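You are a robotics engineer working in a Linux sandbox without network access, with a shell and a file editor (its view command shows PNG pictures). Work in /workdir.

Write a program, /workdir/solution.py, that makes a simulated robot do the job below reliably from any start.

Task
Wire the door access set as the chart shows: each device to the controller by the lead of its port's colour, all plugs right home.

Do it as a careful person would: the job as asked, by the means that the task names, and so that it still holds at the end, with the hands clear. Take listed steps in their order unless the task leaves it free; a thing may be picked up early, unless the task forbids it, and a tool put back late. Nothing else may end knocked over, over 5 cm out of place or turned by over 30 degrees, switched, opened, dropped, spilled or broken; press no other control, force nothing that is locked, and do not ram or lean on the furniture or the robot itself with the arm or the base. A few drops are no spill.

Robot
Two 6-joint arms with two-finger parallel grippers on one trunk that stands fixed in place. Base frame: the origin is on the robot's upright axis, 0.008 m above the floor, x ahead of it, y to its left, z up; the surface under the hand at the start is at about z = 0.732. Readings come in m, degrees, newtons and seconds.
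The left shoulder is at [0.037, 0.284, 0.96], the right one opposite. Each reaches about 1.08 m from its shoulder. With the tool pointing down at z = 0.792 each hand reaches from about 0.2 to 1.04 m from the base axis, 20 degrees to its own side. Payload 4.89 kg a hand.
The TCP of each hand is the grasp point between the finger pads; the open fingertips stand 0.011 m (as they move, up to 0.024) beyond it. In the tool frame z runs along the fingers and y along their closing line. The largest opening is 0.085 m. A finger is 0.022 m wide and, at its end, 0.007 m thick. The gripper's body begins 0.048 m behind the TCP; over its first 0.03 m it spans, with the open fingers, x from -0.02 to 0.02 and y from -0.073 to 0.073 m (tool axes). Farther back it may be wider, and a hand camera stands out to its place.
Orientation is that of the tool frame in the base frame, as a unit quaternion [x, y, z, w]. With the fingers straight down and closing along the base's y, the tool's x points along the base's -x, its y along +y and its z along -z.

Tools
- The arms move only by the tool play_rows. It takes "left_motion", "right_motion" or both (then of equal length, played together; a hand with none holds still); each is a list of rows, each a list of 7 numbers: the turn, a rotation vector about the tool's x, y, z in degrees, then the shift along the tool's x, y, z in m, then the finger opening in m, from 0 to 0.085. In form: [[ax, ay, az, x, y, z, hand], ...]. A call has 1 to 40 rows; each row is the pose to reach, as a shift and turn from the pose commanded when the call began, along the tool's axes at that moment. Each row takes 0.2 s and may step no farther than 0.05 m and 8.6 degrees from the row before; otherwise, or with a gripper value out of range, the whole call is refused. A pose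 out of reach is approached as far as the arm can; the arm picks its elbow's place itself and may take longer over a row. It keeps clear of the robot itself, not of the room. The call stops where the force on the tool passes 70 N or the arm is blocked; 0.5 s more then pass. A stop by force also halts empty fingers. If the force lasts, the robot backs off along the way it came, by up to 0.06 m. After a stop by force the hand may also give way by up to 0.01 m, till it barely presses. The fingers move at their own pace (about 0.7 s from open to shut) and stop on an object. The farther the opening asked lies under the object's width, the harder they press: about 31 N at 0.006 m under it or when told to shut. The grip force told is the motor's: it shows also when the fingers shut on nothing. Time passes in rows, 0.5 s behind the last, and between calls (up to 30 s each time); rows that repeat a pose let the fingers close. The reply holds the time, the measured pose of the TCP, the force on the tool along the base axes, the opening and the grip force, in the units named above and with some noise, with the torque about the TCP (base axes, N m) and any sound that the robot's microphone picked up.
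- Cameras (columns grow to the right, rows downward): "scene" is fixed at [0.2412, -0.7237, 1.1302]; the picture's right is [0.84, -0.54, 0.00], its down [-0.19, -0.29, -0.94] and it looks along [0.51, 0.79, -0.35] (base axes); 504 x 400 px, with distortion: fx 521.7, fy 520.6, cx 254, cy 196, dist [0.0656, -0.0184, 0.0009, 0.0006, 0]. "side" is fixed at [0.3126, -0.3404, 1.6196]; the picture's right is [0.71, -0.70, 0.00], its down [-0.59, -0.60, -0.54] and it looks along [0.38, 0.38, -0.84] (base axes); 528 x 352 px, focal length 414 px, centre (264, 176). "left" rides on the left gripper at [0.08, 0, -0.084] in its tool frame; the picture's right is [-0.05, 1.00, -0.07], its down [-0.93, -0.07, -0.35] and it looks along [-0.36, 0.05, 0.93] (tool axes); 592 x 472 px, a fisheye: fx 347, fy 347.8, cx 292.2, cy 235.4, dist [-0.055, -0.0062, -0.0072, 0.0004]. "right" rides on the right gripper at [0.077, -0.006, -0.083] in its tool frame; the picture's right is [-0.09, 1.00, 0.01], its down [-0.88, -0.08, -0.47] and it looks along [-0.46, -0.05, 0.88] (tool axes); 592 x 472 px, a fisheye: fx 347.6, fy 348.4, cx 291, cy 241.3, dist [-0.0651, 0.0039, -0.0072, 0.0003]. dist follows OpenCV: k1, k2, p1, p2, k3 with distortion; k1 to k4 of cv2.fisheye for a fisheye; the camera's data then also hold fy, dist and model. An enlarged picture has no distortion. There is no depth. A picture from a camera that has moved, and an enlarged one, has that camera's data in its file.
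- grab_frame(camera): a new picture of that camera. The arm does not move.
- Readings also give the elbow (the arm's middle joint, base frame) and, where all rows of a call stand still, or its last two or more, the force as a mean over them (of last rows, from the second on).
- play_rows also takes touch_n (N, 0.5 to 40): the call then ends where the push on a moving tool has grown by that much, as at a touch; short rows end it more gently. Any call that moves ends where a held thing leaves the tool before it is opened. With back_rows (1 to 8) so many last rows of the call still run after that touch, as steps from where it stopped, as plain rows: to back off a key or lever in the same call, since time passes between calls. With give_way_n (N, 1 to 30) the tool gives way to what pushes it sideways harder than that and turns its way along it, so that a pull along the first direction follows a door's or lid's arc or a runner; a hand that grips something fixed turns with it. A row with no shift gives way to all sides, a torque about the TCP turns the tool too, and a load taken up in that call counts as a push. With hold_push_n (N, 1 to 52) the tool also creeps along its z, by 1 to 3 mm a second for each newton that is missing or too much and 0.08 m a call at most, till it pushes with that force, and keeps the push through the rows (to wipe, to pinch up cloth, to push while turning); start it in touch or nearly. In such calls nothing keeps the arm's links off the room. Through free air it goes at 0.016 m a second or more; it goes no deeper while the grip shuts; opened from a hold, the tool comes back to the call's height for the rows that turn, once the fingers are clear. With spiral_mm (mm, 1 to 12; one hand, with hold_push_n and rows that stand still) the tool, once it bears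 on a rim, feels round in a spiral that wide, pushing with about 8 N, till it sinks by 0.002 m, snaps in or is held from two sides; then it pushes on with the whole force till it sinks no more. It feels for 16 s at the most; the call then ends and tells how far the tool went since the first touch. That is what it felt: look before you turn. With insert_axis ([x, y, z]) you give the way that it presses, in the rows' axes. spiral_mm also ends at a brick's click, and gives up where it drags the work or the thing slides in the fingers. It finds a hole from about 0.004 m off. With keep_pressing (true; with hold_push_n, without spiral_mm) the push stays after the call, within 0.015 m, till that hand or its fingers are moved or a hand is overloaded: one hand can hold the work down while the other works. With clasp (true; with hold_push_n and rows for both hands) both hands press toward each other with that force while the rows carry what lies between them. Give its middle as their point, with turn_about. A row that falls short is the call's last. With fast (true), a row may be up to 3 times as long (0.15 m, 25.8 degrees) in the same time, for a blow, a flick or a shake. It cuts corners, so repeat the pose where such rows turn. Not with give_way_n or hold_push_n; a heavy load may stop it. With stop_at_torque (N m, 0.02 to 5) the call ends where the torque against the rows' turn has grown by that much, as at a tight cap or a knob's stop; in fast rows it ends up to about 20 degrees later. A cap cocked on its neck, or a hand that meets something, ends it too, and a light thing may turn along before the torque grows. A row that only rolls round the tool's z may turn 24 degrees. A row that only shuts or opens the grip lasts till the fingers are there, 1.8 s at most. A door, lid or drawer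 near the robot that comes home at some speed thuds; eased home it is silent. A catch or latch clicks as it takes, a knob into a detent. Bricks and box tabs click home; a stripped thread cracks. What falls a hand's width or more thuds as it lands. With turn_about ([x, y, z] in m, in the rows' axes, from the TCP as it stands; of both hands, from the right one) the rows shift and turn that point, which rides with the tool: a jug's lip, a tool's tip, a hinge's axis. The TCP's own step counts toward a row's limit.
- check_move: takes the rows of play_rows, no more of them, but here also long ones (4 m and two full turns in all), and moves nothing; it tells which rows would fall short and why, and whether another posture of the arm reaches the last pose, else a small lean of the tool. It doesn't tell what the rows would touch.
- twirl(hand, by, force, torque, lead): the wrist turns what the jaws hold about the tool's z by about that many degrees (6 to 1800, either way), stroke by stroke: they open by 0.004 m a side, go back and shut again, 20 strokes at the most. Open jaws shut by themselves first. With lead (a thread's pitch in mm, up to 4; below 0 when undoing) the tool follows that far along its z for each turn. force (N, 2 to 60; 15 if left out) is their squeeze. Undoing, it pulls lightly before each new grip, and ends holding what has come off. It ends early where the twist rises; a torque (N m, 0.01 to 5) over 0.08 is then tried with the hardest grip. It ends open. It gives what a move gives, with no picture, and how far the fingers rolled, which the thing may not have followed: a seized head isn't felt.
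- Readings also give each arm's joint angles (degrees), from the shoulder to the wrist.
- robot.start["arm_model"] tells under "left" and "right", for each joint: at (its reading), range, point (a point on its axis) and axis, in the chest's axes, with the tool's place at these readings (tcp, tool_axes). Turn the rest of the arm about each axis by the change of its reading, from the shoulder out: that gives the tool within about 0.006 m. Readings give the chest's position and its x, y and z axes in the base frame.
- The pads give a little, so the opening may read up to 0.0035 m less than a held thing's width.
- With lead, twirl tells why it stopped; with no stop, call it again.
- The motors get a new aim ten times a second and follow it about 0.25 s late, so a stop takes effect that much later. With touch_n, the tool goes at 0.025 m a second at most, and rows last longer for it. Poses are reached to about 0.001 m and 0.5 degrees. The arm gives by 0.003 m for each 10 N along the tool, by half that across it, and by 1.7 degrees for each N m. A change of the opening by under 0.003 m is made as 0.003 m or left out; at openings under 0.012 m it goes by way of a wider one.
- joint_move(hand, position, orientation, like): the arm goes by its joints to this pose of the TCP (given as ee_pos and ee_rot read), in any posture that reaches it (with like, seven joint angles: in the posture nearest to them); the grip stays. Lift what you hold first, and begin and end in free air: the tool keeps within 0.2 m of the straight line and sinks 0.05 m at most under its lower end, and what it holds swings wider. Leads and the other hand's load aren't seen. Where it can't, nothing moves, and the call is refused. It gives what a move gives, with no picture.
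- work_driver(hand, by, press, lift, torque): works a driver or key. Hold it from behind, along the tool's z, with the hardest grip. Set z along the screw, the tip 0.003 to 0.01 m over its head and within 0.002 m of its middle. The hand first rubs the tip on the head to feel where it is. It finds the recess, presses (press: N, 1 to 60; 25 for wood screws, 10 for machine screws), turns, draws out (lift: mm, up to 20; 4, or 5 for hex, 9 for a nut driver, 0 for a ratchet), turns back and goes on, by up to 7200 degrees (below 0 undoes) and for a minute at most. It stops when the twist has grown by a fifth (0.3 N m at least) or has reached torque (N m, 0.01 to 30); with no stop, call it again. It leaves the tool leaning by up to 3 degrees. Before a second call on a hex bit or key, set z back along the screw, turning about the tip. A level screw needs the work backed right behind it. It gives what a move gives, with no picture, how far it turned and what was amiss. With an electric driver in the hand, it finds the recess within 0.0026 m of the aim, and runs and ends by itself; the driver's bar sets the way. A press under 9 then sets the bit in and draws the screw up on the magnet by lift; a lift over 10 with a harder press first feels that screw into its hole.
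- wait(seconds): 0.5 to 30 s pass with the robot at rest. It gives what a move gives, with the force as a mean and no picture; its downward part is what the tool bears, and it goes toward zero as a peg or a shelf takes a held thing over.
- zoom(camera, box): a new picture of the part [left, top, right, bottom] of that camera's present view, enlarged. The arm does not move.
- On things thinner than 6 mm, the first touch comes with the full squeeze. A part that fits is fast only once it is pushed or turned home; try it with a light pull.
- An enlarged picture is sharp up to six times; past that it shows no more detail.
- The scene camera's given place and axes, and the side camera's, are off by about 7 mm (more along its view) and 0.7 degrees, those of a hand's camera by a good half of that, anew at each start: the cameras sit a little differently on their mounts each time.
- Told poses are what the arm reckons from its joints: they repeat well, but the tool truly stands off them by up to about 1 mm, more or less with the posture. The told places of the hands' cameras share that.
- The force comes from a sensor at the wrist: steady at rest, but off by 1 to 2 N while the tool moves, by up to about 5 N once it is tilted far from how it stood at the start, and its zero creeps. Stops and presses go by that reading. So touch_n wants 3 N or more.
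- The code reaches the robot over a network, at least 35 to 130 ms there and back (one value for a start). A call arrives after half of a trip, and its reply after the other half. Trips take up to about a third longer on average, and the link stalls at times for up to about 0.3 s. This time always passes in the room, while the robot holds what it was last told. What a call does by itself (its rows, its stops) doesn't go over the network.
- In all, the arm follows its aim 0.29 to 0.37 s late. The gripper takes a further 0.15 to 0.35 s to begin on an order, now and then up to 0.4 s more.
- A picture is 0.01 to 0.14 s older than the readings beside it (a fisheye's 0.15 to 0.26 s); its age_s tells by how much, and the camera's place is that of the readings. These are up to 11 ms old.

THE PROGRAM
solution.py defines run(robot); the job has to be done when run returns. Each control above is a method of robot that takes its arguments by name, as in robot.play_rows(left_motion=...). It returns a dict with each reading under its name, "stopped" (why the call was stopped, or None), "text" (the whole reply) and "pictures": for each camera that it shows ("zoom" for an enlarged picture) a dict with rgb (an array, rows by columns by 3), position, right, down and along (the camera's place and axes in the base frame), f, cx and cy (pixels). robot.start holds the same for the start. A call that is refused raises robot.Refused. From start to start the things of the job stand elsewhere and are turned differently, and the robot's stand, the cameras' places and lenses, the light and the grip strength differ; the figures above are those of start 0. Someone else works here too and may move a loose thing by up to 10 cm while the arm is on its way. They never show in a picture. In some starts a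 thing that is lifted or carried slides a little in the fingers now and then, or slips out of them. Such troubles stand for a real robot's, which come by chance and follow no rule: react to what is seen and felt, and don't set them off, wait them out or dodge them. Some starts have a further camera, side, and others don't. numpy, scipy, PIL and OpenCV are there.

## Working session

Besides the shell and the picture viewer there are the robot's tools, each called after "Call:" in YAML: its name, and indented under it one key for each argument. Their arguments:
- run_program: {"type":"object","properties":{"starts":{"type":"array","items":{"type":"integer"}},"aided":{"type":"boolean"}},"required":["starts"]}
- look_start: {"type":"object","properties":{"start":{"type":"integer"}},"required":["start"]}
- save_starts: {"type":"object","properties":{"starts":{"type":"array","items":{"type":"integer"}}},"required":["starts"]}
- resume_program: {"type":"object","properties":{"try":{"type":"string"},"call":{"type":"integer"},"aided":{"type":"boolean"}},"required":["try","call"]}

Start 0 reads:
clock: 0.0
left_ee_pos: [0.6796, 0.1793, 1.006]
left_ee_rot: [0.0, 1.0, 0.002, 0.0]
left_contact_force: [0.0, 0.0, 0.0]
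left_wrist_torque: [0.0, 0.0, 0.0]
left_width: 0.0851
left_grasp_force: 0.0
left_joint angles: [9.6, 23.9, 0.0, 80.9, 104.9, 90.2, 9.6]
left_elbow: [0.2289, 0.384, 1.3489]
right_ee_pos: [0.6829, -0.329, 1.0052]
right_ee_rot: [0.0, 1.0, 0.0, 0.0]
right_contact_force: [0.0, 0.0, 0.0]
right_wrist_torque: [0.0, 0.0, 0.0]
right_width: 0.0851
right_grasp_force: 0.0
right_joint angles: [-4.0, 19.2, 0.0, 87.7, 107.0, 90.0, -3.9]
right_elbow: [0.2002, -0.4228, 1.3611]
chest position: [-0.0001, 0.0001, 0.9598]
chest axes: [[1.0, -0.0002, 0.0], [0.0002, 1.0, 0.0], [0.0, 0.0, 1.0]]
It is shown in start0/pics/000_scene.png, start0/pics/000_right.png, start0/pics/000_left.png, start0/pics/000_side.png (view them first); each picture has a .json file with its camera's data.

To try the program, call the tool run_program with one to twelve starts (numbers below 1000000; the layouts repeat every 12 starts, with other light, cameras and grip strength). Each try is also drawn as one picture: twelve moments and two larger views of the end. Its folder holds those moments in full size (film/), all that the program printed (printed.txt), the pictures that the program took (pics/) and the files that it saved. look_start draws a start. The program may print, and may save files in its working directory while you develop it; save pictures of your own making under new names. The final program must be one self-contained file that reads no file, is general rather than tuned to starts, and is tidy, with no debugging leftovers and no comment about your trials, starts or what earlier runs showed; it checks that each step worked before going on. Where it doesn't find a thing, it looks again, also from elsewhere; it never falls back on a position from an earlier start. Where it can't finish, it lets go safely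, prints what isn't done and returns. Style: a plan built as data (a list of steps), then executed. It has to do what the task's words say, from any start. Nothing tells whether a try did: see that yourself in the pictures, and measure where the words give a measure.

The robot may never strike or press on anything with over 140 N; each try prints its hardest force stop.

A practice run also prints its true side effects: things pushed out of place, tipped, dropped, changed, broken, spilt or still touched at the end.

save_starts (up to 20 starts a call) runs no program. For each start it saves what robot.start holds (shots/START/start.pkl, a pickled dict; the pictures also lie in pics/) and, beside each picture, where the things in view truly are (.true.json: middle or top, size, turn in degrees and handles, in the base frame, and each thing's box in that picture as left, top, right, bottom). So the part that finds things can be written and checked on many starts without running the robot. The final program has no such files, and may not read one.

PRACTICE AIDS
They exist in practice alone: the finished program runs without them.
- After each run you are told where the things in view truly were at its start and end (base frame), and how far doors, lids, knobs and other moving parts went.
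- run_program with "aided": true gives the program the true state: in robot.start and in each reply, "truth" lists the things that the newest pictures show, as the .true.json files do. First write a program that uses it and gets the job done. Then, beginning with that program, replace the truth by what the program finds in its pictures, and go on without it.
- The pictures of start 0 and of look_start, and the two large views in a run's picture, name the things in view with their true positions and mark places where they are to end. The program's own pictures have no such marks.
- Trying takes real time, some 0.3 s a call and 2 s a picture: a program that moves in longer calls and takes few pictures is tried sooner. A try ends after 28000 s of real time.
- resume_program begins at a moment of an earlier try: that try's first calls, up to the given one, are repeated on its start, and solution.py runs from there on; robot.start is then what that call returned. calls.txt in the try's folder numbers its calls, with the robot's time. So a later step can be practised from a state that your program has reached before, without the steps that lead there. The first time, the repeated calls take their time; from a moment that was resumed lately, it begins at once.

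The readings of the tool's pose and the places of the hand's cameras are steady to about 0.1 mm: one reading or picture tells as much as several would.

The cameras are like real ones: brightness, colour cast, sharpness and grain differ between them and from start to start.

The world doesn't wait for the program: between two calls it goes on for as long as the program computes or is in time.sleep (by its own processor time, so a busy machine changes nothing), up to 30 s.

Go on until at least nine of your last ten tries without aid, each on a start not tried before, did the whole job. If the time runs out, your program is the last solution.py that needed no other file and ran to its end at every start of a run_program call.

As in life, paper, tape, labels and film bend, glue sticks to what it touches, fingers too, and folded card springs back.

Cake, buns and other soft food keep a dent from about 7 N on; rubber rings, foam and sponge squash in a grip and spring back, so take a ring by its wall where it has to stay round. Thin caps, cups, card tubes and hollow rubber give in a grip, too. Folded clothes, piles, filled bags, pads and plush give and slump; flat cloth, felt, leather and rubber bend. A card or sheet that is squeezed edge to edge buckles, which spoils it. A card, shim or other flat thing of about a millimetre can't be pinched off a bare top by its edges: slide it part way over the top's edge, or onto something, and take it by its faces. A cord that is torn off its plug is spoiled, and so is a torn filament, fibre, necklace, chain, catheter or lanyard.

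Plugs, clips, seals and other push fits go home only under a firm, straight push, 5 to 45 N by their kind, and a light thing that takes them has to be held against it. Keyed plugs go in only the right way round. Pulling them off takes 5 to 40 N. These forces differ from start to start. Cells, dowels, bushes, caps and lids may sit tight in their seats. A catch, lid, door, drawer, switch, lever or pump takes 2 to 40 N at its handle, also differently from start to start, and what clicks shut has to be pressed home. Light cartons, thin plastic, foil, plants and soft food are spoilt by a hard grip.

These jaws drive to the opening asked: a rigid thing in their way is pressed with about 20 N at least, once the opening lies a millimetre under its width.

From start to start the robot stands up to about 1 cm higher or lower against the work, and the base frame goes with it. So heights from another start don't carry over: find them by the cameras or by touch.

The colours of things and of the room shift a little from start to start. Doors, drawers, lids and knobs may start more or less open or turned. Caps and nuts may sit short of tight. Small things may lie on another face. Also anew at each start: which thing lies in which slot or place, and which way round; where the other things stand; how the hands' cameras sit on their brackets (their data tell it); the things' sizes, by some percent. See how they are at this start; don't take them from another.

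```bash
cd /workdir; ls -laR . | head -50; for f in start0/pics/*.json; do echo $f; cat $f; echo; done; nproc; free -g; python3 -c "import cv2, scipy, numpy; print(cv2.__version__, scipy.__version__, numpy.__version__)"; pip list 2>/dev/null
```

```text
.:
total 16
drwxr-xr-x  4 agent agent 4096 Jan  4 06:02 .
drwxr-xr-x 22 root  root  4096 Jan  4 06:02 ..
drwxr-xr-x  2 agent agent 4096 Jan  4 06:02 pics
drwxr-xr-x  3 agent agent 4096 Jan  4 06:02 start0

./pics:
total 8
drwxr-xr-x 2 agent agent 4096 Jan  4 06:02 .
drwxr-xr-x 4 agent agent 4096 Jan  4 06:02 ..

./start0:
total 12
drwxr-xr-x 3 agent agent 4096 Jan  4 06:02 .
drwxr-xr-x 4 agent agent 4096 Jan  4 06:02 ..
drwxr-xr-x 2 agent agent 4096 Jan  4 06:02 pics

./start0/pics:
total 1372
drwxr-xr-x 2 agent agent   4096 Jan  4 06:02 .
drwxr-xr-x 3 agent agent   4096 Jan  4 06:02 ..
-rw-r--r-- 1 agent agent    274 Jan  1  1970 000_left.json
-rw-r--r-- 1 agent agent 395867 Jan  1  1970 000_left.png
-rw-r--r-- 1 agent agent    278 Jan  1  1970 000_right.json
-rw-r--r-- 1 agent agent 422795 Jan  1  1970 000_right.png
-rw-r--r-- 1 agent agent    276 Jan  1  1970 000_scene.json
-rw-r--r-- 1 agent agent 276491 Jan  1  1970 000_scene.png
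-rw-r--r-- 1 agent agent    197 Jan  1  1970 000_side.json
-rw-r--r-- 1 agent agent 276795 Jan  1  1970 000_side.png
start0/pics/000_left.json
{"position": [0.6003, 0.1792, 1.0907], "right": [0.0454, 0.9963, 0.073], "down": [0.9332, -0.0684, 0.3527], "along": [0.3564, 0.0521, -0.9329], "f": 347.0, "cx": 292.2, "cy": 235.4, "fy": 347.8, "dist": [-0.055, -0.0062, -0.0072, 0.0004], "model": "fisheye", "age_s": 0.174}
start0/pics/000_right.json
{"position": [0.6067, -0.3355, 1.0881], "right": [0.0916, 0.9958, -0.0122], "down": [0.8813, -0.0753, 0.4665], "along": [0.4636, -0.0535, -0.8844], "f": 347.6, "cx": 291.0, "cy": 241.3, "fy": 348.4, "dist": [-0.0651, 0.0039, -0.0072, 0.0003], "model": "fisheye", "age_s": 0.238}
start0/pics/000_scene.json
{"position": [0.2412, -0.7237, 1.1302], "right": [0.8405, -0.5417, 0.0], "down": [-0.1882, -0.2919, -0.9377], "along": [0.508, 0.7882, -0.3473], "f": 521.7, "cx": 254.0, "cy": 196.0, "fy": 520.6, "dist": [0.0656, -0.0184, 0.0009, 0.0006, 0], "model": "radial", "age_s": 0.073}
start0/pics/000_side.json
{"position": [0.3126, -0.3404, 1.6196], "right": [0.711, -0.7032, 0.0], "down": [-0.5929, -0.5995, -0.5376], "along": [0.378, 0.3822, -0.8432], "f": 413.6, "cx": 264.0, "cy": 176.0, "age_s": 0.085}
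2
               total        used        free      shared  buff/cache   available
Mem:               3           0           3           0           0           3
Swap:              0           0           0
4.12.0 1.16.1 2.3.5
```

View /workdir/start0/pics/000_scene.png

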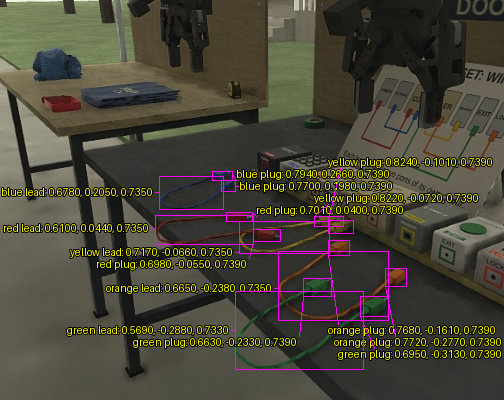

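View /workdir/start0/pics/000_side.png

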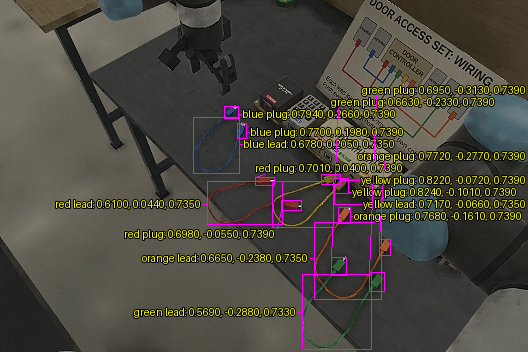

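View /workdir/start0/pics/000_left.png

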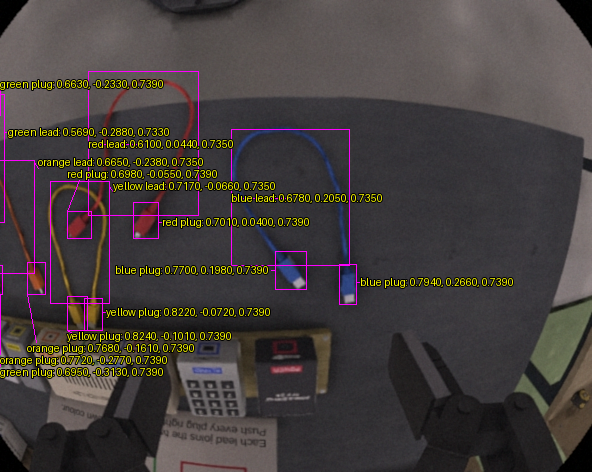

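View /workdir/start0/pics/000_right.png

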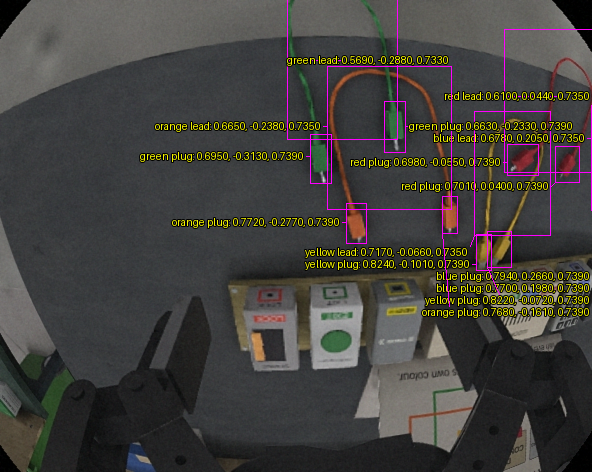

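Call:
save_starts:
  starts: [0,1,2,3,4,5,6,7,8,9,10,11]

```text
shots/0: start.pkl, pics/000_scene.true.json, pics/000_right.true.json, pics/000_left.true.json, pics/000_side.true.json
shots/1: start.pkl, pics/000_scene.true.json, pics/000_right.true.json, pics/000_left.true.json, pics/000_side.true.json
shots/2: start.pkl, pics/000_scene.true.json, pics/000_right.true.json, pics/000_left.true.json, pics/000_side.true.json
shots/3: start.pkl, pics/000_scene.true.json, pics/000_right.true.json, pics/000_left.true.json, pics/000_side.true.json
shots/4: start.pkl, pics/000_scene.true.json, pics/000_right.true.json, pics/000_left.true.json, pics/000_side.true.json
shots/5: start.pkl, pics/000_scene.true.json, pics/000_right.true.json, pics/000_left.true.json, pics/000_side.true.json
shots/6: start.pkl, pics/000_scene.true.json, pics/000_right.true.json, pics/000_left.true.json, pics/000_side.true.json
shots/7: start.pkl, pics/000_scene.true.json, pics/000_right.true.json, pics/000_left.true.json, pics/000_side.true.json
shots/8: start.pkl, pics/000_scene.true.json, pics/000_right.true.json, pics/000_left.true.json, pics/000_side.true.json
shots/9: start.pkl, pics/000_scene.true.json, pics/000_right.true.json, pics/000_left.true.json, pics/000_side.true.json
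shots/10: start.pkl, pics/000_scene.true.json, pics/000_right.true.json, pics/000_left.true.json, pics/000_side.true.json
shots/11: start.pkl, pics/000_scene.true.json, pics/000_right.true.json, pics/000_left.true.json, pics/000_side.true.json
```

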